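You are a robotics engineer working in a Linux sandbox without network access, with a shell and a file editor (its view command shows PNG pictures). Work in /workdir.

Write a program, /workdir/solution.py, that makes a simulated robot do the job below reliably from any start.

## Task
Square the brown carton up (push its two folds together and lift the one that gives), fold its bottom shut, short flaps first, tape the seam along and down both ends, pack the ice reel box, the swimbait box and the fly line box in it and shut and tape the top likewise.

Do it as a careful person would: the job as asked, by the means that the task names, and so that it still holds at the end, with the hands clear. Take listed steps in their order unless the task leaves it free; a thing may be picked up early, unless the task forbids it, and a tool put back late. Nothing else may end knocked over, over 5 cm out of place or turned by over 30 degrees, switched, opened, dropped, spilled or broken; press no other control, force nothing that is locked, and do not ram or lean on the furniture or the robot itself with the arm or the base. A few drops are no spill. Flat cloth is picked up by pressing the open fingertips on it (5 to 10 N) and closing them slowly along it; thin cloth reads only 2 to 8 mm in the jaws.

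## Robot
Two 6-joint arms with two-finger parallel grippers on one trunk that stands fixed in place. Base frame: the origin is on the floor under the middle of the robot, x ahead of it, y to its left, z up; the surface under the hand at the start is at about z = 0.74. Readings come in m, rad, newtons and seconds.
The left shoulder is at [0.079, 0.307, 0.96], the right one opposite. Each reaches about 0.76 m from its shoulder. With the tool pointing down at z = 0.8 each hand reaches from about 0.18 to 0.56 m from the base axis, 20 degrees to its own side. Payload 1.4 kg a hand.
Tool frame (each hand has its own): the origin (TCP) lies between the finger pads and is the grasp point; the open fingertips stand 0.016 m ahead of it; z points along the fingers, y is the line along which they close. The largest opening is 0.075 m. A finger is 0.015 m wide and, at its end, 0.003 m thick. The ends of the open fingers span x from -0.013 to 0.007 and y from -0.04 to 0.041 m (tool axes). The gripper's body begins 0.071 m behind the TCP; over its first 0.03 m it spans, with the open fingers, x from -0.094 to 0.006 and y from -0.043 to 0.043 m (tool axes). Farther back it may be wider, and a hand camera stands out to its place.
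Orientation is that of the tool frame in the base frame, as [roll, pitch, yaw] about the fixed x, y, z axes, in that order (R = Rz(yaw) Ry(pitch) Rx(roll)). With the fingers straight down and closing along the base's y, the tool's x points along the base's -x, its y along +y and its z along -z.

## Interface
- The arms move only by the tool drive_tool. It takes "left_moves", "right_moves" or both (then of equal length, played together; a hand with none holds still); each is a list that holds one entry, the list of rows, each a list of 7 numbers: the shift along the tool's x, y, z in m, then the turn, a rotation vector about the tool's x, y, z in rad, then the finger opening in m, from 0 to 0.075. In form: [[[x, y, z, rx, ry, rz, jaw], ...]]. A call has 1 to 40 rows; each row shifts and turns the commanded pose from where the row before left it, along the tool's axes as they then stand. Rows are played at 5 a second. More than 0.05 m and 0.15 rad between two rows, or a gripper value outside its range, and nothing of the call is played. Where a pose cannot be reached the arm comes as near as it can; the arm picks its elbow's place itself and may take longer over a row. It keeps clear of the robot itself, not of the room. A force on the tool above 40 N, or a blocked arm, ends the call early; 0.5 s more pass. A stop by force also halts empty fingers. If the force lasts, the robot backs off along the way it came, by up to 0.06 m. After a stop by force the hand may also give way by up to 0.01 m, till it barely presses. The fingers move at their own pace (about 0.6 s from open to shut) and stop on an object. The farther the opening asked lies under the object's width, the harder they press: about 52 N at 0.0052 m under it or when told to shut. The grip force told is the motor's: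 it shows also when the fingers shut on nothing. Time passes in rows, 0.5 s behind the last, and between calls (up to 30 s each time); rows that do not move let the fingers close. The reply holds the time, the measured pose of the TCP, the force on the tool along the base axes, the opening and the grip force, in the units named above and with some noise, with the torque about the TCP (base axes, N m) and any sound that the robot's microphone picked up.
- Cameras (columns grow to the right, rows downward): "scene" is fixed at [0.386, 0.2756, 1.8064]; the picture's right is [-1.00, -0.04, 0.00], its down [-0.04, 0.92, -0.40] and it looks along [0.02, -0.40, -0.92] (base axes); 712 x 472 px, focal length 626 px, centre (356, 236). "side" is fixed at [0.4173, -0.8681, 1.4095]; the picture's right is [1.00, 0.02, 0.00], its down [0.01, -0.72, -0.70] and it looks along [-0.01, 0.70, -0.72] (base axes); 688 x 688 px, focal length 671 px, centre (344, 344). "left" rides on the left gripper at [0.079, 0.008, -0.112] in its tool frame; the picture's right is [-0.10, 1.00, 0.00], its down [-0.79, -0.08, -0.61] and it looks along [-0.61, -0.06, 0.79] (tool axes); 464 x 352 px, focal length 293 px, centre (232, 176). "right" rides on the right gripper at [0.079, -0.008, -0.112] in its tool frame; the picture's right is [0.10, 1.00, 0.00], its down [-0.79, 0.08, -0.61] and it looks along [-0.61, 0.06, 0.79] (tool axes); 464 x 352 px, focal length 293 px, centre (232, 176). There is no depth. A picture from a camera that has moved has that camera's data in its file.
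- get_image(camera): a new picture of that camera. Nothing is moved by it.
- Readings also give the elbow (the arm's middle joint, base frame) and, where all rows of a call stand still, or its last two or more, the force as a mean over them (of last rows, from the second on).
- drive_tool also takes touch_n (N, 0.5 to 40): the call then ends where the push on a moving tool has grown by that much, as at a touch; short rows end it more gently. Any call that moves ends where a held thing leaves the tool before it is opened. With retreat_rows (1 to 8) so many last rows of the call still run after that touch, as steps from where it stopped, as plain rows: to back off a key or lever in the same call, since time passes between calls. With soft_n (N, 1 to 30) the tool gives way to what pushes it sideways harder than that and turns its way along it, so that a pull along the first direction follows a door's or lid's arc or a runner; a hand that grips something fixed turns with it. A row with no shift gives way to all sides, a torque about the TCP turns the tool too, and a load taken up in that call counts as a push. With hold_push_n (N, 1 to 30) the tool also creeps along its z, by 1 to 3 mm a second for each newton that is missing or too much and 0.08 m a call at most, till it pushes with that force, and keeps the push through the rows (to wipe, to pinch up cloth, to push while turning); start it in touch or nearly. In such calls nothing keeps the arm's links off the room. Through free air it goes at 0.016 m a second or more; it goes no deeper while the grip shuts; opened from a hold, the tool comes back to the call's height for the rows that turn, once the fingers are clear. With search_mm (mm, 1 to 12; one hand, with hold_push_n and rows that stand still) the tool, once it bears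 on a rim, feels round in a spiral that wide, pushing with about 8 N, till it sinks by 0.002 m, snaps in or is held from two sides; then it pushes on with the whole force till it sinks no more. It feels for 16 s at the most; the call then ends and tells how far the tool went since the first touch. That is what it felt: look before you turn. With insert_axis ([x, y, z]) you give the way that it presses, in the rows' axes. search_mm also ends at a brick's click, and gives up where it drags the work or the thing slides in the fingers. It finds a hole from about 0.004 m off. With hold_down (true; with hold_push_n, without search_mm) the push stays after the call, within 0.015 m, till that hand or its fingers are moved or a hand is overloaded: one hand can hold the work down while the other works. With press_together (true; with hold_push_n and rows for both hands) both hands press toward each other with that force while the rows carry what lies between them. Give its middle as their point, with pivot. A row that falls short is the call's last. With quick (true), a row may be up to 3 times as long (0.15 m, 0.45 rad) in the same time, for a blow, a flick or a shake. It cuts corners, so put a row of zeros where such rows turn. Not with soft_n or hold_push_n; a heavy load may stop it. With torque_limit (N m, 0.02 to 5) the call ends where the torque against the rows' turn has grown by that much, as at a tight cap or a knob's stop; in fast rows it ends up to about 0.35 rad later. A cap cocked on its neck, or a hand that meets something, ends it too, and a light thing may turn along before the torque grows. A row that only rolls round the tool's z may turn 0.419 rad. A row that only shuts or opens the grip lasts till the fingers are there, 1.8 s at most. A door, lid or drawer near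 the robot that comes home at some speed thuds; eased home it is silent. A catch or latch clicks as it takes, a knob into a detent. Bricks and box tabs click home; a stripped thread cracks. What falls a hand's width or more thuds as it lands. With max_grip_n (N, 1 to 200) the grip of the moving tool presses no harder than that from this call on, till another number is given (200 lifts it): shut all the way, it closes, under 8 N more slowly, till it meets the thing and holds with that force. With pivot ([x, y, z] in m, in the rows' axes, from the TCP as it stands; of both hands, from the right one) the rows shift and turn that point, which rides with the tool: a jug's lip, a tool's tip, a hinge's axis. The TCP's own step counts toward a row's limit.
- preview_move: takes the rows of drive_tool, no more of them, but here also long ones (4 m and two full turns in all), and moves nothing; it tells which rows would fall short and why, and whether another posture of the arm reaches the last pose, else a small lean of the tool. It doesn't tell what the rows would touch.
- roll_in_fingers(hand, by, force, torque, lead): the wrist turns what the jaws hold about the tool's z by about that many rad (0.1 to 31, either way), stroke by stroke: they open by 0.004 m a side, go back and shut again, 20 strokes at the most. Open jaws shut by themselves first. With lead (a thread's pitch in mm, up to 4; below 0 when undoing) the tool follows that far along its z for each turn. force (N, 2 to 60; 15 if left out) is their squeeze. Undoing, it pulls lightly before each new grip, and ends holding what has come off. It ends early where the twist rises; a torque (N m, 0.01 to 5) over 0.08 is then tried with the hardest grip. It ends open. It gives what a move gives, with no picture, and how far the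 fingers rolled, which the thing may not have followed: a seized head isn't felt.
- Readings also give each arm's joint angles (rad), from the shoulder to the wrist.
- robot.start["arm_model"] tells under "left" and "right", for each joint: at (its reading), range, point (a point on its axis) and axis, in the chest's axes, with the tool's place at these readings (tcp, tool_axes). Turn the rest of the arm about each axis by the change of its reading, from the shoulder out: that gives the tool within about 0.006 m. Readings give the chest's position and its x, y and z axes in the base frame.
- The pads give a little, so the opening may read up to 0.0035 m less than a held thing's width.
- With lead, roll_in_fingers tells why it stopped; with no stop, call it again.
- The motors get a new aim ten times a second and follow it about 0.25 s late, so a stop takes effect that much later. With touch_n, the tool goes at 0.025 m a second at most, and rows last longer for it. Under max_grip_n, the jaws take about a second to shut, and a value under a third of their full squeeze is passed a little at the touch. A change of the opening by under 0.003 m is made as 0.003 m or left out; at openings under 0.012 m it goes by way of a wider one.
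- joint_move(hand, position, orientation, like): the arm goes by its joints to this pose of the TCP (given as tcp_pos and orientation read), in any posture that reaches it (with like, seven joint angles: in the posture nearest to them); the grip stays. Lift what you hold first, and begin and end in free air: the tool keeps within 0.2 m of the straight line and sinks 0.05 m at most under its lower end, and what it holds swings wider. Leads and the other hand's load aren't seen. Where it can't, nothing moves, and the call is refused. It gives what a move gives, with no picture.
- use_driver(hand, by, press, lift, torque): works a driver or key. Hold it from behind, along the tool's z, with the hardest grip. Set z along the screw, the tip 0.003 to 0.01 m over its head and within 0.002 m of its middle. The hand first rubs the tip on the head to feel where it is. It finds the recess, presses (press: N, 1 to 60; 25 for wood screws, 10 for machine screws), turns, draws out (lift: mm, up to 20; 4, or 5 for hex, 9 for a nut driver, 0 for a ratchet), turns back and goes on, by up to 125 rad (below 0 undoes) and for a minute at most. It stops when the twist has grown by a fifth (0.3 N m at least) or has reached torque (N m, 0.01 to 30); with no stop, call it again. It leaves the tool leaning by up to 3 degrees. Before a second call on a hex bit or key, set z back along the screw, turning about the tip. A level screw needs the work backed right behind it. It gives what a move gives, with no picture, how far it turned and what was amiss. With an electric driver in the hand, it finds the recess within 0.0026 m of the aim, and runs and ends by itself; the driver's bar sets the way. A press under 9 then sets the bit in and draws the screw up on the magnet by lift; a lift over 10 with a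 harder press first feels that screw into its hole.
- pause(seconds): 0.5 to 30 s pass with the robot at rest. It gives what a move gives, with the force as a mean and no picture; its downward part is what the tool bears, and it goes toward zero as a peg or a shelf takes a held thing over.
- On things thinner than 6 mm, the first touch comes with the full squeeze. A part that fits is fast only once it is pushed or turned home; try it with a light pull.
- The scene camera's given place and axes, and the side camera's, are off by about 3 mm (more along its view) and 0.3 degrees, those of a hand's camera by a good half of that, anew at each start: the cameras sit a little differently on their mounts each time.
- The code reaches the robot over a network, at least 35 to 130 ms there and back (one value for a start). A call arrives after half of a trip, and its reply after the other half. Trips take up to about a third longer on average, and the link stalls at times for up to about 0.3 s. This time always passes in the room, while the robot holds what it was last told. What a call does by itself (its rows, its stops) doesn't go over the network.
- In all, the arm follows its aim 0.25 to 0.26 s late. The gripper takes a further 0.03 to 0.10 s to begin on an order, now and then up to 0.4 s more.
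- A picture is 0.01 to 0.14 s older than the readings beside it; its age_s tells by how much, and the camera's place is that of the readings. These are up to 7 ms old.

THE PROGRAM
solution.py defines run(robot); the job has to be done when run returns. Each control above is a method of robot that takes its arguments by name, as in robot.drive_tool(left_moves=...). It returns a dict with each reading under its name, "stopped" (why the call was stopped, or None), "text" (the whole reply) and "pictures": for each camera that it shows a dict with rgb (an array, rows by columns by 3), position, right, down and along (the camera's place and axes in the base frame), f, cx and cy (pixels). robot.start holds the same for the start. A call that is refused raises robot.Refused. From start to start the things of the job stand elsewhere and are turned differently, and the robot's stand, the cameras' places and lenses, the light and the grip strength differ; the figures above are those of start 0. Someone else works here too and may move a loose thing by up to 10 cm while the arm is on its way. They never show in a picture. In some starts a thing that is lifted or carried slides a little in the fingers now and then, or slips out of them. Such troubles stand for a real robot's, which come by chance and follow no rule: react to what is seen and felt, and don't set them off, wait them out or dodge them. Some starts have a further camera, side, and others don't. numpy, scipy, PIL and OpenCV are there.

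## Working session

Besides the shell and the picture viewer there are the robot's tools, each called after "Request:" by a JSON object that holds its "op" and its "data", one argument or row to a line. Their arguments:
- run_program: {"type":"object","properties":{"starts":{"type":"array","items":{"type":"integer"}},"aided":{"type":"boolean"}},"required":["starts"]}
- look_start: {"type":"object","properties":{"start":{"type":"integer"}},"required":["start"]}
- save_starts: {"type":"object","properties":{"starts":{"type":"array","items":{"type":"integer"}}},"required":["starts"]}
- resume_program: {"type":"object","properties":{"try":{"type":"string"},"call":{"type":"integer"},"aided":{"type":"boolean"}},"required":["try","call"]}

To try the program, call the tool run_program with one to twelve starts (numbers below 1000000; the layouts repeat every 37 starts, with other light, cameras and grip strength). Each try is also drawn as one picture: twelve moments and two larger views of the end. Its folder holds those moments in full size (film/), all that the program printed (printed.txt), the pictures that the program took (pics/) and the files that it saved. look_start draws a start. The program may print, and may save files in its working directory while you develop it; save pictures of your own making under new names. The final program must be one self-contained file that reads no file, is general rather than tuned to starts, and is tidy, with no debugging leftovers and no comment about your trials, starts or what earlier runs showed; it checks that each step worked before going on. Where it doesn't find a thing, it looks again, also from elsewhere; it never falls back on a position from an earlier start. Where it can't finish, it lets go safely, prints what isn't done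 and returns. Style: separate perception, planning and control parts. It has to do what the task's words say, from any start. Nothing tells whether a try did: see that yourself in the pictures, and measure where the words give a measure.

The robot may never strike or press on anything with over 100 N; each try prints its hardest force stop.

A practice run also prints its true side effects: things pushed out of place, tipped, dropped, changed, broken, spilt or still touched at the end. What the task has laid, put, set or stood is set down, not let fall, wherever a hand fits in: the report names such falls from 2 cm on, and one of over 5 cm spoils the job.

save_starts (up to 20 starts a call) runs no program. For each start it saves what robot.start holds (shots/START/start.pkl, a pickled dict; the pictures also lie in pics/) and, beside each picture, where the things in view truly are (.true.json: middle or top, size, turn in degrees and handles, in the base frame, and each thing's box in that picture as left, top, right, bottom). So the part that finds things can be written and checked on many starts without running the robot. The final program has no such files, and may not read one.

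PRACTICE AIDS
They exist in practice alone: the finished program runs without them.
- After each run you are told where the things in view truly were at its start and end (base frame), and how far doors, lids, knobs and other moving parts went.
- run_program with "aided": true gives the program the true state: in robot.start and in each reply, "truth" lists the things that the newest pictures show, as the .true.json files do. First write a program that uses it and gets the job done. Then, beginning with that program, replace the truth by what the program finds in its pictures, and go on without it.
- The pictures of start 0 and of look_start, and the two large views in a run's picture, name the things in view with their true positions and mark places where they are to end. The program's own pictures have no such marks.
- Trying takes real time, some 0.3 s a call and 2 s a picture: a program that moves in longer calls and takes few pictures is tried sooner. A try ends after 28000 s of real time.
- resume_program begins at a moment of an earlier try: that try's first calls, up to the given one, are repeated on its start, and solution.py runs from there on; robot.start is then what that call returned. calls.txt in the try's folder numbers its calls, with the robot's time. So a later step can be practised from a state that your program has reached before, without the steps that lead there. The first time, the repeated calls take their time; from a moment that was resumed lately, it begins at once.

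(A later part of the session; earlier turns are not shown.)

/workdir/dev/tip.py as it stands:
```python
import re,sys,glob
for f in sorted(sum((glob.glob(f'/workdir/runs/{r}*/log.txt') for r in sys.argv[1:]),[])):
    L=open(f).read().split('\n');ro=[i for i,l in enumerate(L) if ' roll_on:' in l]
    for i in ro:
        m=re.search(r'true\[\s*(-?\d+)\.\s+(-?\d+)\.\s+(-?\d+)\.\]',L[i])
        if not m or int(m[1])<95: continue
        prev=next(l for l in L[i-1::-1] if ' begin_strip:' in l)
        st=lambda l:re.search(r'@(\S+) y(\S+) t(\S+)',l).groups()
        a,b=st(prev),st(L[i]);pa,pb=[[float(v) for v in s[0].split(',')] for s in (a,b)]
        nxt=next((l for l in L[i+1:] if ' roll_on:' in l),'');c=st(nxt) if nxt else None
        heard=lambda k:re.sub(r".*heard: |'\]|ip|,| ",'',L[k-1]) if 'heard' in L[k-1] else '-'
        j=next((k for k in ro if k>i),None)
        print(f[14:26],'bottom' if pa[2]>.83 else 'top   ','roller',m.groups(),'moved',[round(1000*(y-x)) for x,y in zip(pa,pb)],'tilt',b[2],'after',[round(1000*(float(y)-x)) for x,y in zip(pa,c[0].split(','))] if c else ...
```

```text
truly, parts that move: brown carton left wall turns from 90 (shut) to 0 (open) degrees: 2 at the start, 2 to 135 on the way, 87.6 at the end; brown carton left top flap turns from 90 (shut) to 0 (open) degrees: 0 at the start, 0 to 146.8 on the way, 90.1 at the end; brown carton front top flap turns from 90 (shut) to 0 (open) degrees: 0 at the start, -0.1 to 90.3 on the way, 90.3 at the end; brown carton left bottom flap turns from 90 (shut) to 0 (open) degrees: 0 at the start, -5.2 to 144.5 on the way, 89.7 at the end; brown carton front bottom flap turns from 90 (shut) to 0 (open) degrees: 0 at the start, 0 to 90.3 on the way, 90.1 at the end; brown carton back wall turns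 from 90 (shut) to 0 (open) degrees: 178 at the start, 45 to 178 on the way, 92.4 at the end; brown carton back top flap turns from 90 (shut) to 0 (open) degrees: 0 at the start, -1.2 to 90.3 on the way, 90.3 at the end; brown carton right top flap turns from 90 (shut) to 0 (open) degrees: -0 at the start, -5.3 to 144.9 on the way, 90.1 at the end
end call 725 t=1249 real=1538 w88 b 90? 90? 90? 90? t 90 90 90 90 @0.440,-0.133,0.792 y-53 t90

start 310: the program ran to its end; ended at 1245 s after 689 calls; force stops 0; side effects: none; picture: runs/108_start310/film.png
truly, at the start (base frame, m): brown carton middle [0.372, -0.064, 0.742], turned -92.0 degrees; ice reel box middle [0.549, 0.236, 0.76], turned -57.0 degrees; brown carton inside top [0.327, -0.062, 0.818], turned -92.0 degrees; swimbait box middle [0.433, 0.18, 0.755], turned 68.0 degrees; fly line box middle [0.56, 0.12, 0.757], turned 0.0 degrees; brown carton back bottom flap middle [0.277, -0.21, 0.751], turned to 0.0 degrees (shut 90.0, open 0.0); brown carton front bottom flap middle [0.283, -0.06, 0.742], turned to 0.0 degrees (shut 90.0, open 0.0); brown carton back wall middle [0.366, -0.214, 0.751], turned to 178.0 degrees (shut 90.0, open 0.0); brown carton left bottom flap middle [0.288, -0.025, 0.748], turned to 0.0 degrees (shut 90.0, open 0.0); brown carton left wall middle [0.373, -0.029, 0.748], turned to 2.0 degrees (shut 90.0, open 0.0); brown carton right bottom flap middle [0.28, -0.245, 0.744], turned to -0.0 degrees (shut 90.0, open 0.0); brown carton right wall middle [0.365, -0.249, 0.744], turned to 2.0 degrees (shut 90.0, open 0.0); brown carton back top flap middle [0.455, -0.217, 0.751], turned to 0.0 degrees (shut 90.0, open 0.0); brown carton front top flap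 middle [0.46, -0.067, 0.742], turned to 0.0 degrees (shut 90.0, open 0.0); brown carton left top flap middle [0.458, -0.032, 0.748], turned to 0.0 degrees (shut 90.0, open 0.0); brown carton right top flap middle [0.45, -0.252, 0.744], turned to -0.0 degrees (shut 90.0, open 0.0)
truly, at the end (base frame, m): brown carton middle [0.464, -0.12, 0.792], turned -37.0 degrees; brown carton back top flap middle [0.4, -0.216, 0.843], turned to 90.3 degrees (shut 90.0, open 0.0); brown carton right top flap middle [0.478, -0.228, 0.839], turned to 90.0 degrees (shut 90.0, open 0.0); brown carton back wall middle [0.377, -0.246, 0.792], turned to 92.5 degrees (shut 90.0, open 0.0); brown carton left top flap middle [0.362, -0.137, 0.839], turned to 90.2 degrees (shut 90.0, open 0.0); brown carton front top flap middle [0.441, -0.15, 0.843], turned to 90.3 degrees (shut 90.0, open 0.0); brown carton right wall middle [0.51, -0.25, 0.792], turned to 87.5 degrees (shut 90.0, open 0.0); brown carton left wall middle [0.331, -0.116, 0.792], turned to 87.5 degrees (shut 90.0, open 0.0); brown carton back bottom flap middle [0.4, -0.216, 0.742], turned to 90.0 degrees (shut 90.0, open 0.0); red tape gun middle [0.492, -0.506, 0.769], turned 11.0 degrees
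truly, parts that move: brown carton back bottom flap turns from 90 (shut) to 0 (open) degrees: 0 at the start, 0 to 90.3 on the way, 90 at the end; brown carton front bottom flap turns from 90 (shut) to 0 (open) degrees: 0 at the start, -1.5 to 90.3 on the way, 90 at the end; brown carton back wall turns from 90 (shut) to 0 (open) degrees: 178 at the start, 45 to 178 on the way, 92.5 at the end; brown carton left bottom flap turns from 90 (shut) to 0 (open) degrees: 0 at the start, -5.3 to 148.8 on the way, 89.7 at the end; brown carton left wall turns from 90 (shut) to 0 (open) degrees: 2 at the start, 2 to 135 on the way, 87.5 at the end; brown carton right bottom flap turns from 90 (shut) to 0 (open) degrees: -0 at the start, -0.9 to 146.1 on the way, 89.7 at the end; brown carton right wall turns from 90 (shut) to 0 (open) degrees: 2 at the start, 2 to 135 on the way, 87.5 at the end; brown carton back top flap turns from 90 (shut) to 0 (open) degrees: 0 at the start, -1.6 to 90.3 on the way, 90.3 at the end
trying again: the ice reel box is not where it was
end call 689 t=1245 real=1503 w88 b 90? 90? 90? 90 t 90 90 90 90 @0.464,-0.120,0.792 y-37 t90

start 311: the program ran to its end; ended at 1194 s after 681 calls; force stops 0; side effects: none; picture: runs/108_start311/film.png
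truly, at the start (base frame, m): brown carton middle [0.39, -0.045, 0.742], turned -90.0 degrees; ice reel box middle [0.463, 0.122, 0.76], turned -85.0 degrees; brown carton inside top [0.345, -0.045, 0.818], turned -90.0 degrees; swimbait box middle [0.456, 0.289, 0.755], turned -173.0 degrees; fly line box middle [0.561, 0.193, 0.757], turned -163.0 degrees; brown carton front bottom flap middle [0.301, -0.045, 0.742], turned to 0.0 degrees (shut 90.0, open 0.0); brown carton back bottom flap middle [0.301, -0.195, 0.751], turned to 0.0 degrees (shut 90.0, open 0.0); brown carton left bottom flap middle [0.305, -0.01, 0.748], turned to 0.0 degrees (shut 90.0, open 0.0); brown carton back wall middle [0.39, -0.195, 0.751], turned to 178.0 degrees (shut 90.0, open 0.0); brown carton left wall middle [0.39, -0.01, 0.748], turned to 2.0 degrees (shut 90.0, open 0.0); brown carton right bottom flap middle [0.305, -0.23, 0.744], turned to -0.0 degrees (shut 90.0, open 0.0); brown carton right wall middle [0.39, -0.23, 0.744], turned to 2.0 degrees (shut 90.0, open 0.0); brown carton front top flap middle [0.479, -0.045, 0.742], turned to 0.0 degrees (shut 90.0, open 0.0); brown carton left top flap middle [0.475, -0.01, 0.748], turned to 0.0 degrees (shut 90.0, open 0.0); brown carton back top flap middle [0.479, -0.195, 0.751], turned to 0.0 degrees (shut 90.0, open 0.0); brown carton right top flap middle [0.475, -0.23, 0.744], turned to -0.0 degrees (shut 90.0, open 0.0)
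truly, at the end (base frame, m): brown carton middle [0.466, -0.12, 0.792], turned -40.0 degrees; brown carton back top flap middle [0.397, -0.212, 0.843], turned to 90.3 degrees (shut 90.0, open 0.0); brown carton right top flap middle [0.475, -0.229, 0.839], turned to 90.2 degrees (shut 90.0, open 0.0); brown carton back wall middle [0.373, -0.242, 0.792], turned to 92.6 degrees (shut 90.0, open 0.0); brown carton left top flap middle [0.364, -0.132, 0.839], turned to 90.2 degrees (shut 90.0, open 0.0); brown carton front top flap middle [0.442, -0.149, 0.843], turned to 90.3 degrees (shut 90.0, open 0.0); red tape gun middle [0.412, -0.449, 0.769], turned 10.0 degrees; brown carton right wall middle [0.506, -0.252, 0.792], turned to 87.4 degrees (shut 90.0, open 0.0); brown carton left wall middle [0.334, -0.109, 0.792], turned to 87.4 degrees (shut 90.0, open 0.0); brown carton back bottom flap middle [0.397, -0.212, 0.742], turned to 90.0 degrees (shut 90.0, open 0.0)
truly, parts that move: brown carton front bottom flap turns from 90 (shut) to 0 (open) degrees: 0 at the start, -1.5 to 90.3 on the way, 90 at the end; brown carton back bottom flap turns from 90 (shut) to 0 (open) degrees: 0 at the start, 0 to 90.3 on the way, 90 at the end; brown carton left bottom flap turns from 90 (shut) to 0 (open) degrees: 0 at the start, -5.8 to 144.8 on the way, 89.7 at the end; brown carton back wall turns from 90 (shut) to 0 (open) degrees: 178 at the start, 45 to 178 on the way, 92.6 at the end; brown carton left wall turns from 90 (shut) to 0 (open) degrees: 2 at the start, 2 to 135 on the way, 87.4 at the end; brown carton right bottom flap turns from 90 (shut) to 0 (open) degrees: -0 at the start, -0.6 to 146.8 on the way, 89.7 at the end; brown carton right wall turns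 from 90 (shut) to 0 (open) degrees: 2 at the start, 2 to 135 on the way, 87.4 at the end; brown carton front top flap turns from 90 (shut) to 0 (open) degrees: 0 at the start, 0 to 90.3 on the way, 90.3 at the end
trying again: the ice reel box is not where it was
end call 681 t=1194 real=1502 w87 b 90? 90? 90? 90 t 90 90 90 90 @0.466,-0.120,0.792 y-40 t90
```

```bash
cd /workdir; python3 dev/tip.py 108 | cut -c1-120; for d in runs/108_*; do echo "$d: $(grep -v '^end call' $d/printed.txt | cut -c1-100 | tr '\n' '|')"; done; grep -n -B8 -A12 "blocked" runs/108_start304/log.txt | cut -c1-300
```

```text
108_start300 bottom roller ('122', '-2', '43') moved [-1, 3, 1] tilt 90 after [-1, 3, 0] rr rrr | l[ 0.382 -0.133  0.912
108_start300 top    roller ('123', '1', '35') moved [0, 0, 0] tilt 90 after [0, 0, 0] rsnaprr rrr | l[ 0.372 -0.141  0.8
108_start301 bottom roller ('125', '4', '37') moved [-1, 6, 0] tilt 90 after [-1, 6, 0] rr rrr | l[ 0.385 -0.123  0.913]
108_start301 top    roller ('126', '2', '35') moved [0, 0, 0] tilt 90 after [0, 0, 0] rsnaprr rrr | l[ 0.361 -0.141  0.8
108_start302 bottom roller ('120', '1', '41') moved [-6, 8, 1] tilt 90 after [-4, 7, 0] rr rrr | l[ 0.356 -0.151  0.914]
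108_start302 top    roller ('130', '2', '41') moved [0, 0, 0] tilt 90 after [0, 0, 0] rr rrr | l[ 0.365 -0.14   0.842]
108_start303 bottom roller ('123', '-2', '43') moved [0, 0, 0] tilt 90 after [0, 0, 0] rr rrr | l[ 0.366 -0.139  0.913]
108_start303 top    roller ('125', '-0', '43') moved [0, 0, 0] tilt 90 after [0, 0, 0] rr rrr | l[ 0.371 -0.136  0.843]
108_start304 bottom roller ('121', '-2', '38') moved [-3, 3, 3] tilt 90 after [0, 1, 0] rr rrr | l[ 0.358 -0.136  0.915]
108_start304 top    roller ('126', '2', '33') moved [0, 0, 0] tilt 90 after [0, 0, 0] rsnaprr rr | l[ 0.369 -0.133  0.84
108_start305 bottom roller ('122', '4', '41') moved [0, 3, 0] tilt 90 after [0, 3, 0] rr rrr | l[ 0.357 -0.141  0.912]
108_start305 top    roller ('124', '3', '43') moved [0, 0, 0] tilt 90 after [0, 0, 0] rr rrr | l[ 0.359 -0.143  0.841]
108_start306 bottom roller ('123', '-0', '42') moved [-1, 4, 1] tilt 90 after [0, 4, 0] rr rrr | l[ 0.372 -0.148  0.912]
108_start306 top    roller ('127', '-0', '35') moved [0, 0, 0] tilt 90 after [0, 0, 0] rsnaprr rrr | l[ 0.37  -0.135  0.
108_start307 bottom roller ('121', '1', '39') moved [-2, 4, 1] tilt 90 after [-1, 5, 0] rr rrr | l[ 0.355 -0.132  0.912]
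108_start307 top    roller ('128', '4', '38') moved [0, 0, 0] tilt 90 after [0, 0, 0] rsnaprsnaprr rrr | l[ 0.363 -0.134
108_start308 bottom roller ('121', '-3', '42') moved [-4, 9, 1] tilt 90 after [-3, 8, 0] rr rrr | l[ 0.365 -0.144  0.912
108_start308 top    roller ('128', '3', '41') moved [0, 0, 0] tilt 90 after [0, 0, 0] rr rrr | l[ 0.369 -0.133  0.842]
108_start309 bottom roller ('125', '3', '40') moved [-1, 8, 0] tilt 90 after [-1, 8, 0] rr rrr | l[ 0.313 -0.163  0.912]
108_start309 top    roller ('128', '4', '44') moved [0, 0, 0] tilt 90 after [0, 0, 0] rr rrr | l[ 0.334 -0.122  0.84 ]
108_start310 bottom roller ('124', '1', '38') moved [-1, 3, 1] tilt 90 after [-1, 3, 0] rr rrr | l[ 0.361 -0.138  0.91 ]
108_start310 top    roller ('127', '0', '40') moved [0, 0, 0] tilt 90 after [0, 0, 0] rr rrr | l[ 0.36  -0.137  0.84 ]
108_start311 bottom roller ('125', '2', '40') moved [-1, 4, 1] tilt 90 after [-1, 4, 0] rr rrr | l[ 0.354 -0.141  0.912]
108_start311 top    roller ('126', '3', '42') moved [0, 0, 0] tilt 90 after [0, 0, 0] rr rrr | l[ 0.361 -0.134  0.842]
runs/108_start300: 
runs/108_start301: 
runs/108_start302: 
runs/108_start303: 
runs/108_start304: trying again: stopped in row 4 (right hand): the arm was blocked (hand on something outside); the co|
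runs/108_start305: 
runs/108_start306: 
runs/108_start307: trying again: the arms find no way to pack the fly line box|
runs/108_start308: 
runs/108_start309: 
runs/108_start310: trying again: the ice reel box is not where it was|
runs/108_start311: trying again: the ice reel box is not where it was|
86-[88 133s]    fit fly line box 29 35 0.83
87-[88 133s] LOC fly line box (0.671,0.115,0.757,119) ['sc', 'si'] err[0.6 0.3 0.5] -0.5d tilt0 
88-[89 137s] approach:2834>travel | l[0.441 0.063 0.787] e[-1.  0. -2.] 0.7d F[-2.  0.  0.] g0 
89-[90 140s] approach:2834>travel | r[ 0.382 -0.319  0.802] e[ 4.  0. -1.] 0.9d F[-0.  1. -0.] g75 
90-[91 141s] approach:2834>travel | r[ 0.378 -0.319  0.802] e[ 0.  0. -1.] 0.2d F[-0. -0. -0.] g75 
91-[95 141s]    fit brown carton 357 382 0.93
92-[95 141s] LOC brown carton (0.408,-0.149,0.746,-100) ['sc', 'si', 'le', 'ri'] err[ 1.  -0.2 -0.2] +0.0d lean-88.0 up[0. 0. 0. 0.]  w2 b 0 -0 0 0 t 0 -0 0 0 @0.420,-0.075,0.742 y-100 t0
93-[96 143s] square:2944 | l[0.438 0.063 0.75 ] e[-3.  1.  3.] 0.6d F[-0.  3.  5.] g0 f0:table-5 | r[ 0.376 -0.319  0.766] e[-0.  0.  4.] 0.4d F[ 1. -0. 13.] g74 f0:table-3 w2 b 0 -0 0 0 t 0 -0 0 0 @0.420,-0.075,0.742 y-100 t0
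94:[98 153s]    ! ['stopped in row 4 (right hand): the arm was blocked (hand on something outside); the commanded pose is now the measured one']
95:PRINT trying again: stopped in row 4 (right hand): the arm was blocked (hand on something outside); the commanded pose is now the measured one
96-[99 154s] withdraw:2504 | l[0.435 0.051 0.751] e[ 0.  0. -0.] 0.1d F[-0. -1.  2.] g0 f1:lw+1 f0:table-4 | r[ 0.369 -0.237  0.916] e[ 4.  7. -2.] 2.4d F[-1. -1. -1.] g75 w2 b 0 -0 0 0 t 0 -0 0 0 @0.414,-0.070,0.742 y-102 t0
97-[100 156s] withdraw:2514 | l[0.439 0.076 0.832] e[-1. -2. -4.] 0.4d F[ 2. -1. -1.] g0 w2 b 0 -0 0 0 t 0 -0 0 0 @0.414,-0.070,0.742 y-102 t0
98-[101 159s] clear_hands:2798>travel | l[0.267 0.44  0.958] e[ 1. -1. -3.] 0.9d F[ 1. -0. -0.] g0 
99-[102 161s] clear_hands:2798>travel | r[ 0.223 -0.414  1.029] e[ -2.  -1. -11.] 2.9d F[ 0. -1. -0.] g75 
100-[103 162s] clear_hands:2798>travel | r[ 0.225 -0.41   1.039] e[ 0.  3. -1.] 0.8d F[ 0.  0. -1.] g75 
101-[105 162s]    fit brown carton 284 310 0.92
102-[105 162s]    fit brown carton 46 269 0.17
103-[105 162s]    fit brown carton 77 304 0.25
104-[105 162s]    fit brown carton 284 310 0.92
105-[105 162s] LOC brown carton (0.399,-0.144,0.746,-102) ['sc', 'si'] err[ 0.8 -0.4 -0.2] +0.2d lean-88.0 up[0. 0. 0. 0.]  w2 b 0? -0 0? 0 t 0? -0 0? 0 @0.414,-0.070,0.742 y-102 t0
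106-[107 162s]    fit brown carton 278 313 0.89
107-[108 167s] inspect:2652>travel | r[ 0.359 -0.323  0.814] e[-3.  7. -0.] 0.7d F[-0. -1.  1.] g75 
```

```bash
cd /workdir && for s in 300 301 304 306 307 303 309; do echo == $s; grep -E "LOAD tape|tape:[0-9]+ \| r|roll_on" runs/108_start$s/log.txt | grep -B2 -E "roller\[1[0-9][0-9]" | tail -3 | sed -E 's/ w8.*//; s/\| l\[.*g30[^r]*(r[btw]f?[^ ]* )*//' | cut -c1-260; done; python3 dev/tip.py 09 104 | grep top | cut -c1-100 | awk '{print $6, $(NF-3),$(NF-2),$(NF-1)}' | sort | head -50; tail -45 dev/wrap.py | head -30
```

```text
== 300
[626 1065s] LOAD tape gun [-0.048 -0.018 -0.009] [ 0.326 -0.001 -0.945] err[ 3.9 -1.5  0.5] handle[ 6.3 -3.1 -0.1] 
[627 1067s] tape:3177 | r[ 0.564 -0.29   0.98 ] e[ -6.   1. -16.] 4.3d F[ 1. -0. -4.] g22 held[-4. -0. -0.] roller[153.  -2.  -3.] true[150.   1.   2.]
[639 1084s] roll_on:3186 | r[ 0.539 -0.27   1.013] e[ 26. -20.  -8.] 13.7d F[ 6. -4. -5.] g22 H15:btf-1 H20:rw-8 H14:rtf+0 held[-5. -6. -2.] roller[117.  -2.  30.] true[123.   1.  35.]
== 301
[629 1041s] LOAD tape gun [-0.046 -0.017 -0.013] [ 0.325 -0.001 -0.946] err[ 1.8 -2.5  6.9] handle[ 4.3 -3.   4.9] 
[630 1042s] tape:3177 | r[ 0.561 -0.292  0.979] e[ -8.  -1. -16.] 3.8d F[ 1. -0. -4.] g22 held[-3. -2.  5.] roller[155.  -3.  -3.] true[155.   4.  -1.]
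[642 1059s] roll_on:3186 | r[ 0.532 -0.27   1.014] e[ 23. -21.  -8.] 13.9d F[ 6. -4. -5.] g22 H14:ftf+2 H20:rw-10 H15:btf-1 H14:rtf+1 held[-4. -8.  2.] roller[118.  -4.  32.] true[126.   2.  35.]
== 304
[736 1221s] LOAD tape gun [-0.042 -0.017 -0.009] [ 0.32   0.    -0.947] err[ 2.2 -1.7  3.5] handle[ 4.5 -1.3  1.4] 
[737 1223s] tape:3177 | r[ 0.571 -0.285  0.977] e[ -3.  -3. -14.] 4.2d F[-0.  0. -3.] g22 held[-4. -0.  3.] roller[159.  -1.  -1.] true[160.   4.   2.]
[750 1241s] roll_on:3186 | r[ 0.542 -0.262  1.01 ] e[ 29. -22.  -9.] 12.4d F[ 5. -4. -5.] g22 H20:rw-9 H15:btf+1 H20:rtf+2 held[-2. -6.  0.] roller[118.  -1.  32.] true[126.   2.  33.]
== 306
[617 1030s] LOAD tape gun [-0.046 -0.017 -0.012] [ 0.331 -0.    -0.944] err[-0.7 -3.6  2.5] handle[ 1.6 -4.2  1.5] 
[618 1032s] tape:3177 | r[ 0.566 -0.287  0.983] e[ -7.  -2. -12.] 4.1d F[-0. -1. -3.] g22 held[ 0. -4.  1.] roller[155.  -3.   1.] true[158.  -2.   2.]
[630 1048s] roll_on:3186 | r[ 0.541 -0.262  1.017] e[ 25. -21.  -4.] 12.9d F[ 5. -4. -6.] g22 H20:rw-10 H15:btf+2 H20:rtf-2 held[-0. -8. -0.] roller[117.  -2.  35.] true[127.  -0.  35.]
== 307
[685 1218s] LOAD tape gun [-0.046 -0.017 -0.007] [ 0.31  -0.    -0.951] err[4.8 0.9 4.3] handle[7.3 1.1 1.3] 
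[686 1220s] tape:3177 | r[ 0.561 -0.289  0.978] e[ -8.   0. -17.] 4.6d F[ 0. -0. -3.] g22 held[-7.  0.  3.] roller[153.  -5.  -3.] true[153.   3.   2.]
[698 1239s] roll_on:3186 | r[ 0.535 -0.263  1.015] e[ 26. -19.  -6.] 14.5d F[ 5. -4. -5.] g22 H20:rw-7 H15:btf+1 H20:rtf+1 held[-6. -5.  1.] roller[121.  -1.  33.] true[128.   4.  38.]
== 303
[663 1127s] LOAD tape gun [-0.047 -0.017 -0.004] [ 0.317 -0.    -0.948] err[5.1 0.8 0.1] handle[ 8.3  0.5 -2.7] 
[664 1130s] tape:3177 | r[ 0.561 -0.292  0.986] e[ -7.  -1. -10.] 4.1d F[ 0. -1. -3.] g22 held[-6.  1. -2.] roller[154.  -1.   3.] true[153.  -0.   9.]
[676 1147s] roll_on:3186 | r[ 0.536 -0.27   1.021] e[ 27. -22.  -1.] 13.4d F[ 5. -4. -5.] g22 H19:btf+2 H20:rtf-3 H20:rw-9 held[-4. -5. -4.] roller[119.   1.  38.] true[125.  -0.  43.]
== 309
[654 1128s] LOAD tape gun [-0.046 -0.017 -0.004] [ 0.001  0.    -1.   ] err[ 2.9 -0.2  3.7] handle[ 5.4 -0.8  2.7] 
[655 1130s] tape:3177 | r[ 0.487 -0.32   0.984] e[ -2.   1. -11.] 4.1d F[ 0. -0. -2.] g22 held[-4.  1.  4.] roller[157.   2.   2.] true[153.   5.   7.]
[667 1146s] roll_on:3186 | r[ 0.469 -0.291  1.022] e[ 15. -16.   4.] 10.2d F[ 4. -4. -6.] g22 H20:btf+2 H20:rtf-3 H20:rw-7 held[-4. -5.  3.] roller[123.  -1.  39.] true[128.   4.  44.]
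'35') [0, 0, 0]
'36') [0, 0, 0]
'37') rrr | l[
'38') rrr | l[
'38') rrr | l[
'39') rrr | l[
'39') rrr | l[
'39') rrr | l[
'39') rrr | l[
'40') rrr | l[
'40') rrr | l[
'40') rrr | l[
'40') rrr | l[
'40') rrr | l[
'41') rr | l[
'41') rrr | l[
'41') rrr | l[
'41') rrr | l[
'41') rrr | l[
'41') rrr | l[
'41') rrr | l[
'42') rr | l[
'42') rrr | l[
'42') rrr | l[
'42') rrr | l[
'42') rrr | l[
'42') rrr | l[
'42') rrr | l[
'42') rrr | l[
'43') rrr | l[
'44') rrr | l[
        try: step()
        except Exception:
            tb = traceback.extract_tb(sys.exc_info()[2]); print('FAILED', k, name, repr(sys.exc_info()[1]), '<'.join(f'{f.name}:{f.lineno}' for f in tb[::-1][:6])); return
    job.rig.pause(0.5); dump((job, k + (k < STOP_BEFORE), Dev.calls, Dev.truth), f'state_{k + (k < STOP_BEFORE)}.pkl')
    print(f'end call {Dev.calls} t={Dev.clock:.0f} real={time.time()-t0:.0f}', state())
_print = builtins.print
def print(*a, **k):
    _print(*a, **k)
    if 'file' not in k and Dev.log: _print('PRINT', *a, file=Dev.log, flush=True)
def revive(robot, f):
    """For experiments at any call: the job of an earlier state, with the hands where they are now."""
    Dev.log = open('log.txt', 'w'); spy = Spy(robot)
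    job, _, _, truth = undump('/workdir/runs/' + f, spy); Dev.truth = {**truth, **Dev.truth}; Dev.job = job; rig = job.rig; rig.calibration.take(rig.calibration.values)
    rig.reading = robot.start if 'left_tcp_pos' in robot.start else spy.pause(seconds=.5)
    rig.sent = {h: read_pose(rig.reading, h) for h in HANDS}
    rig.openings = {h: 0 if rig.reading[h + '_gripper_force'] > 2 else min(rig.gap(h), OPEN) for h in HANDS}
    return job
_tape_contrasts = tape_contrasts if 'tape_contrasts' in globals() else None
def tape_contrasts(*a):
    r = _tape_contrasts(*a); dlog('TAPE', r.round(2)); return r
def roller_note(rig):
    if rig.held.get('right', [0])[0] != GUN or GUN not in Dev.truth or 'handles' not in Dev.truth[GUN]: return ''
    F = inverse(rig.scene.carton.frame); g = F @ rig.at('right') @ inverse(rig.held['right'][1]); t = Dev.truth[GUN]
    c, h = (apply(F, vec(*p)) for p in (t['centre'], t['handles'][0]))
    a = np.arctan2((c - h)[2], (c - h)[0]) - np.arctan2(.017, .091); r = c + ROLLER[0] * swung(X, Z, a) + ROLLER[1] * swung(Z, -X, a)
    return f" roller{(1000*apply(g, ROLLER)).round()} true{(1000*r).round()}" if abs(r[1]) < .03 and abs(r[0]) < .2 else ''
import warnings
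warnings.showwarning = lambda m, *a, **k: Dev.log and dlog('WARN', m, [f"{f.name}:{f.lineno}" for f in traceback.extract_stack()[-7:-2]])

# line coverage
```

```bash
cd /workdir && grep -n -B14 -A30 "no way to pack" runs/108_start307/log.txt | grep -v "   fit" | cut -c1-230 | sed -E 's/ w8.*//'; cat src/46_plan_items.py
```

```text
417-[407 741s] LOC brown carton (0.338,0.057,0.792,-34) ['le', 'sc', 'si'] err[-0.9  1.3  0.3] -0.2d lean1.6 up[ 0.  0.  1. -1.] 
418-[408 748s] approach:2834>travel | l[0.598 0.166 0.825] e[-0.  1.  1.] 0.7d F[-3.  0.  0.] g75 
420-[411 748s] LOC fly line box (0.601,0.152,0.757,104) ['sc', 'si', 'le'] err[-1.6 -0.9  0.5] -0.1d tilt0 
421-[411 748s]    find swimbait box 26 42 0.62 3
422-[412 751s] take:2853 | l[0.598 0.166 0.769] e[-1.  1.  0.] 0.4d F[ 0. -1.  0.] g75
423-[413 754s] fingers left 51.0mm 11.7N
424-[414 755s] take:2859 | l[0.597 0.166 0.788] e[-1.  1. -5.] 0.7d F[-0.  0. -2.] g51 held[ 1. -3.  1.]
425-[415 761s] approach:2834>travel | l[0.335 0.046 0.976] e[ 2.  1. -2.] 0.5d F[-0. -2.  1.] g51 held[-4.  1.  4.] 
427-[418 761s] LOC brown carton (0.336,0.054,0.792,-34) ['sc', 'si', 'le'] err[-2.3 -1.   0.3] -0.1d lean1.4 up[1. 0. 2. 0.] 
430-[421 761s] LOAD fly line box [0.012 0.    0.017] [-0.194 -0.    -0.981] err[-1.6 -1.1 -1.9] 
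431:PRINT trying again: the arms find no way to pack the fly line box
432-[422 763s] withdraw:2504 | l[0.336 0.047 0.975] e[ 1.  1. -2.] 0.2d F[ 1. -1. -0.] g51 held[-1. -1. -2.] | r[ 0.196 -0.511  0.961] e[ 0. -0.  1.] 0.0d F[-0.  1. -0.] g30
433-[423 765s] withdraw:2514 | l[0.335 0.072 0.991] e[ 2.  1. -3.] 0.2d F[ 2. -1. -0.] g51 held[-1. -1. -1.]
434-[424 771s] set_down:2872>travel | l[0.597 0.165 0.826] e[-2.  1. -4.] 0.5d F[ 3. -1. -2.] g51 held[ 5. -2. -4.] 
435-[428 774s] lower:2409 | l[0.598 0.163 0.773] e[-1. -1. -1.] 0.4d F[-3. -0. -0.] g51 H8:table-2 held[ 4. -4. -6.]
436-[429 776s]    MOVED fly line box [0.605, 0.15, 0.762] 104.0 -> [0.606, 0.149, 0.757] 104.0 0
437-[429 776s] fingers left 74.8mm 0.0N
438-[430 777s] set_down:2878 | l[0.599 0.163 0.829] e[ 1. -1.  0.] 0.3d F[-3.  0.  0.] g75
440-[433 777s] LOC fly line box (0.604,0.149,0.757,103) ['sc', 'si', 'le'] err[-1.6 -0.   0.5] -0.6d tilt0 
441-[434 782s] clear_hands:2798>travel | l[0.266 0.438 1.118] e[-0. -3. -2.] 0.7d F[ 0.  0. -0.] g75 
443-[436 782s] LOC brown carton (0.337,0.055,0.792,-34) ['sc', 'si'] err[-1.3 -0.4  0.3] +0.0d lean1.5 up[ 1.  0.  1. -1.] 
446-[440 787s] look_on_flaps:2675>travel | r[ 0.293 -0.144  0.971] e[-2.  0.  0.] 0.7d F[ 1. -1. -0.] g30 
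447-[442 790s] look_on_flaps:2675>travel | l[0.262 0.142 0.988] e[ 0.  2. -0.] 0.1d F[0. 1. 0.] g75 
450-[445 790s] LOC brown carton (0.338,0.055,0.792,-34) ['ri', 'le', 'sc', 'si'] err[-0.9 -0.2  0.3] -0.1d lean1.9 up[ 0.  0.  1. -1.] 
451-[445 790s] FLAPS (0.338,0.055,0.792,-34) err[-0.9 -0.2  0.3] -0.1d lean1.9 up[ 0.  0.  1. -1.] 
452-[446 793s] look_over_boxes:2606>travel | l[0.334 0.183 0.994] e[ 1. -1. -1.] 1.2d F[-1. -1. -0.] g75 
454-[447 793s] LOC tape gun (0.422,-0.478,0.769,38) ['sc', 'si', 'le'] err[ 0.6 -1.8 -0. ] +3.7d tilt0 
456-[447 793s] LOC fly line box (0.606,0.149,0.757,104) ['sc', 'si', 'le'] err[-0.2  0.4  0.5] -0.5d tilt0 
458-[447 793s]    find swimbait box 43 70 0.61 3
459-[447 793s]    find swimbait box 43 70 0.61 3
460-[447 793s] LOC swimbait box (0.314,0.267,0.755,0) ['sc', 'si', 'le'] err[-1.7  1.1  0. ] +0.2d tilt0 
461-[448 800s] approach:2834>travel | l[0.34  0.143 0.953] e[ 0. -1. -1.] 0.9d F[-1.  0.  0.] g30 
# ----------------------------------------------------------------------------------------------
# Planning: picking boxes up, setting them aside and packing them
# ----------------------------------------------------------------------------------------------

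HOVER, HOOK_DEPTH = 0.055, 0.013
FLOOR, SNUG = -0.045, 0.07
BOX_HANDY, GUN_HANDY = vec(0.38, 0.26, TABLE), vec(0.4, -0.48, TABLE)
# The ends of the carton stay free, so that the short flaps can be creased deep into it.
PACKING = {"ice reel box": upright(0.031 * Y, 0),
           "fly line box": upright(-0.032 * Y, 0),
           "swimbait box": upright(0 * Y, SHUT)}


def width_in(box, grip):
    return 2 * np.abs(grip[:3, 1]) @ box.solids[0].half


def box_grips(box):
    """Tool poses in a box's frame that take it by two upright faces, and how much speaks against each."""
    half, up = box.solids[0].half, np.rint(box.frame[2, :3])
    tilt, camera, along = grid(np.arange(-60, 61, 5) * DEG, vec(-1, 1), vec(-0.6, -0.3, 0, 0.3, 0.6))
    grips, costs = [], []
    for closing in np.eye(3):
        if closing @ up == 0 and closing @ half < 0.03:
            length = cross(up, closing)
            axes = tool_axes(swung(-up, length, tilt), camera[:, None] * swung(length, up, tilt))
            spots = along[:, None] * length * half + (np.abs(up) @ half - 0.023) * up
            grips.append(placed(TIP, axes, spots))
            costs.append(0.12 * np.abs(along) + 0.03 * np.abs(tilt))
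    return np.concatenate(grips), np.concatenate(costs)


def picks(scene, name, hand):
    """The grips with which a hand can take a box where it lies, and their worth."""
    box = scene.things[name]
    grips, costs = box_grips(box)
    tools = box.frame @ grips
    score = worth(hand, [tools, shifted(tools, HOVER * Z)], OPEN, scene.blocks(name), slack=0.004)
    balls = arm_balls(hand, tools, OPEN)
    room = np.minimum(clearance(balls[:, PALM], [TABLE_BLOCK] + box.blocks()),
                      clearance(balls, [scene.carton.hull()]) - 0.005)
    score = np.minimum(score, PER_METRE * room)
    keep = (score > LEAST) & (clearance(balls, [TABLE_BLOCK]) > 0.002)
    return grips[keep], score[keep], costs[keep]


def parking_spots(scene, name, keep_free, count=72):
    """Poses for a box in easy reach of the left hand, away from other things and from some blocks."""
    box = scene.things[name]
    frames = scattered(box.frame, spots_in((0.24, 0.62), (0.1, 0.45), 0.025), np.arange(0, 360, 30) * DEG)
    rim = apply(frames, box.solids[0].rim(0, 0.03))
    points = with_radii(rim, np.zeros(rim.shape[1]))
    inland = scene.inland(rim).min(axis=1)
    room = np.min([clearance(points, scene.blocks(name)) - 0.03, clearance(points, keep_free), inland - 0.015], axis=0)
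    reach = np.linalg.norm(frames[:, :2, 3] - ARM_BASE["left"][:2], axis=1)
    score = 2 * np.minimum(room, 0.02) + 0.3 * np.minimum(inland, 0.07) - np.maximum(np.abs(reach - 0.33) - 0.07, 0)
    order = np.argsort(0.15 * gap(frames, box.frame)[0] - score)
    return frames[order[room[order] > min(0, max(room.max() - 0.005, -0.01))][:count]]


def free_spot(scene, name, hand, grip, goal):
    """The goal for a held box, or the nearest free pose if something else has come to lie there."""
    box, blocks = scene.things[name], scene.blocks(name) + TRUNK
    frames = shifted(goal, np.column_stack(grid(*[np.arange(-8, 9) * 0.02] * 2, [0])))
    rim, tools = apply(frames, box.solids[0].rim(0, 0.02)), frames @ grip
    room = np.minimum(clearance(with_radii(rim, np.zeros(rim.shape[1])), blocks), scene.inland(rim).min(axis=1) + 0.015)
    distance = gap(frames, goal)[0]
    free = worth(hand, [tools, shifted(tools, HOVER * Z)], OPEN, blocks, slack=0.006) > 0
    free &= room > np.where(distance > 0.01, 0.015, 0)
    return frames[np.argmin(distance + ~free)]


def plan_transfer(scene, name, goals):
    """A hand, its grip on a box and one of the goals, for a move across the table."""
    plans = []
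    for hand in HANDS:
        grips, first, costs = picks(scene, name, hand)
        for rank, goal in enumerate(goals if len(grips) else ()):
            tools = goal @ grips
            score = worth(hand, [tools, shifted(tools, HOVER * Z)], OPEN, scene.blocks(name), score=first)
            rating = np.where(score > LEAST, 1 + np.minimum(score, 0.25) - costs - 0.0005 * rank, 0)
            plans.append((rating.max(), hand, grips[rating.argmax()], goal))
    return plans[best(vec(0, *[plan[0] for plan in plans]), "move the " + name) - 1][1:]


def slide_gains(scene, name, ways):
    """How much it helps to slide a thing by each of these shifts, in view of what it would run into."""
    thing = scene.things[name]
    rim = np.vstack([block.rim(0, 0.03) for block in thing.solids])
    swept = np.concatenate([apply(shifted(thing.frame, share * ways), rim) for share in (0.3, 0.6, 1)], axis=1)
    room = np.minimum(clearance(with_radii(swept, np.zeros(swept.shape[1])), scene.blocks(name) + TRUNK),
                      scene.inland(swept).min(axis=1))
    middles, handy = thing.frame[:2, 3] + ways[:, :2], GUN_HANDY if name == GUN else BOX_HANDY
    return 10 * np.minimum(room, 0.015) - np.linalg.norm(middles - handy[:2], axis=1)


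def plan_hook(scene, name):
    """A stroke in which slanting fingers reach over the far edge of a box and draw it nearer; and the box's shift."""
    box, blocks, leanings = scene.things[name], scene.blocks(name) + [TABLE_BLOCK], attitudes(range(20, 61, 10), 20)
    faces = np.vstack([np.eye(3), -np.eye(3)])
    face, length = grid(np.flatnonzero(np.abs(faces @ box.frame[2, :3]) < 0.5), vec(0.04, 0.07, 0.11))
    normals = faces[face] @ box.frame[:3, :3].T
    gains = slide_gains(scene, name, -(length[:, None] + 0.01) * normals)

    def hook(choice):
        hand, k = choice
        edge = apply(box.frame, (faces[face[k]] + np.rint(box.frame[2, :3])) * box.solids[0].half) - HOOK_DEPTH * Z
        pick, behind = grid(np.flatnonzero((leanings[:, :, 2] @ normals[k] > 0.2) & (leanings[:, 2, 0] < 0.25)),
                            vec(0.02, 0.03, 0.04))
        first = placed(TIP, leanings[pick], edge + behind[:, None] * normals[k])
        way = -(behind + length[k] - 0.015)[:, None] * normals[k]
        tools = np.array([shifted(first, 0.04 * Z), *(shifted(first, share * way) for share in np.linspace(0, 1, 5)),
                          shifted(first, way + 0.01 * normals[k] + 0.04 * Z)])
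        score = worth(hand, tools, 0, blocks, score=PER_METRE * clearance(arm_balls(hand, first, 0), box.blocks()))
        rating = np.minimum(score, 0.2) - 0.1 * np.abs(leanings[pick, :, 2] @ cross(Z, normals[k])) - behind
        chosen = best(np.where(score > LEAST, 1 + rating, 0), "reach behind the " + name)
        return rating[chosen] + 4 * gains[k], Stroke(hand, tools[:, chosen]), -length[k] * normals[k]

    helpful = np.flatnonzero(gains > slide_gains(scene, name, np.zeros((1, 3)))[0] + 0.01)
    return best_plan(hook, itertools.product(HANDS, some(helpful, f"to draw the {name} to")))[1:]


def plan_drag(scene, name):
    """A stroke that presses on a thing beyond a grip's reach and draws it toward where it is handy; and its shift."""
    top = scene.things[name].blocks()[-1].frame[:3, 3] * (1, 1, 2) - TABLE * Z
    length, turn = grid(vec(0.05, 0.08, 0.12), np.arange(0, 360, 15) * DEG)
    ways, axes = length[:, None] * swung(X, Y, turn), attitudes(range(0, 61, 10), 20)
    gains, blocks = slide_gains(scene, name, ways), scene.blocks(name) + [TABLE_BLOCK]

    def drag(choice):
        hand, k = choice
        spots = top + np.linspace(0, 1, 4)[:, None] * ways[k]
        score = worth(hand, [placed(TIP, axes, spot) for spot in (spots[0] + 0.03 * Z, *spots)], 0, blocks)
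        score -= 0.5 * np.maximum(np.abs(axes[:, 2, 0]) - 0.45, 0)
        stroke = pressed_along(hand, axes[best(score, "reach the " + name)], spots, 10)
        return min(score.max(), 0.2) + 4 * gains[k], stroke, ways[k]

    return best_plan(drag, itertools.product(HANDS, np.argsort(-gains)[:6]))[1:]


def backed(board, depth):
    """A board made thicker on its outer face, so that it cannot pass between the balls that stand for a hand."""
    return Block(board.frame @ pose(depth / 2 * Z), 2 * board.half + depth * Z)


def packing_ways(carton, box, level):
    """Ways for a box from over the carton down to its place, by moment and candidate, and how much speaks against each.

    The hand fills the carton nearly from end to end, so the box may lean, dip and shift a little to suit it.
    """
    spot = PACKING[box.name]
    lean, half_turn, dip, shift = grid(np.unique(np.sign(spot[1, 3]) * vec(8, 12, 16)) * DEG, vec(0, np.pi),
                                       np.linspace(-10, 10, 9) * DEG, np.linspace(-0.008, 0.008, 5))
    up = np.rint(box.frame[2, :3])
    length = Y if up[0] else X
    axes = (rot(lean[:, None] * X) @ spot[:3, :3] @ rot(dip[:, None] * Y) @ rot(half_turn[:, None] * Z)
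            @ np.array([length, cross(up, length), up]))
    heights = level - (axes[:, 2] @ box.corners().T).min(axis=1)
    goals = pose(apply(spot, shift[:, None] * X) + heights[:, None] * Z, axes)
    over = (crease(Y)[2] + FLAP + 0.015 - level) * Z - 0.5 * spot[1, 3] * Y
    ways = np.array([shifted(goals, rise) for rise in (over, over / 2 + 0.0275 * Z, 0.055 * Z, 0.025 * Z, 0 * Z)])
    return carton.frame @ ways, 0.1 * np.abs(lean) + 0.25 * np.abs(dip) + 2 * np.abs(shift)


def plan_packing(scene, name, level, held=None):
    """The worth, the hand, its grip on a box, and the box's way down to a level in the carton.

    Held is the hand and the grip, if the box has been taken already.
    """
    carton, box, plans = scene.carton, scene.things[name], []
    blocks = scene.blocks(CARTON, *ITEMS) + [backed(board, 0.02) for board in carton.blocks()]
    ways, against = packing_ways(carton, box, level)
    for hand in held[:1] if held else HANDS:
        grips, first, costs = (held[1][None], vec(AMPLE), vec(0)) if held else picks(scene, name, hand)
        way, grip = np.nonzero(np.abs((ways[-1, :, None] @ grips)[..., 2, 0]) < 0.25)
        if len(way):
            tools = ways[::-1, way] @ grips[grip]
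            score = worth(hand, tools, width_in(box, grips[0]) + 0.006, blocks, slack=0.005 if held else 0.001)
            rating = 2 * np.minimum(score, 0.2) + 0.2 * np.minimum(first[grip], 0.2) - 0.2 * costs[grip] - against[way]
            k = np.argmax(rating + (score > (LEAST if held else SNUG)))
            plans.append((score[k] * (held is not None or score[k] > SNUG), hand, grips[grip[k]], ways[:, way[k]]))
    return plans[best(vec(0, *[plan[0] for plan in plans]), "pack the " + name) - 1]


def packing_stands(scene, name, level):
    """Poses on the table from which a box can be packed, for one that cannot be from where it lies."""
    box = scene.things[name]
    spots = (spot for spot in parking_spots(scene, name, [scene.carton.hull()], 240)[::5]
             if planned_worth(plan_packing, scene.having(at(box, spot)), name, level))
    return list(itertools.islice(spots, 8))
```

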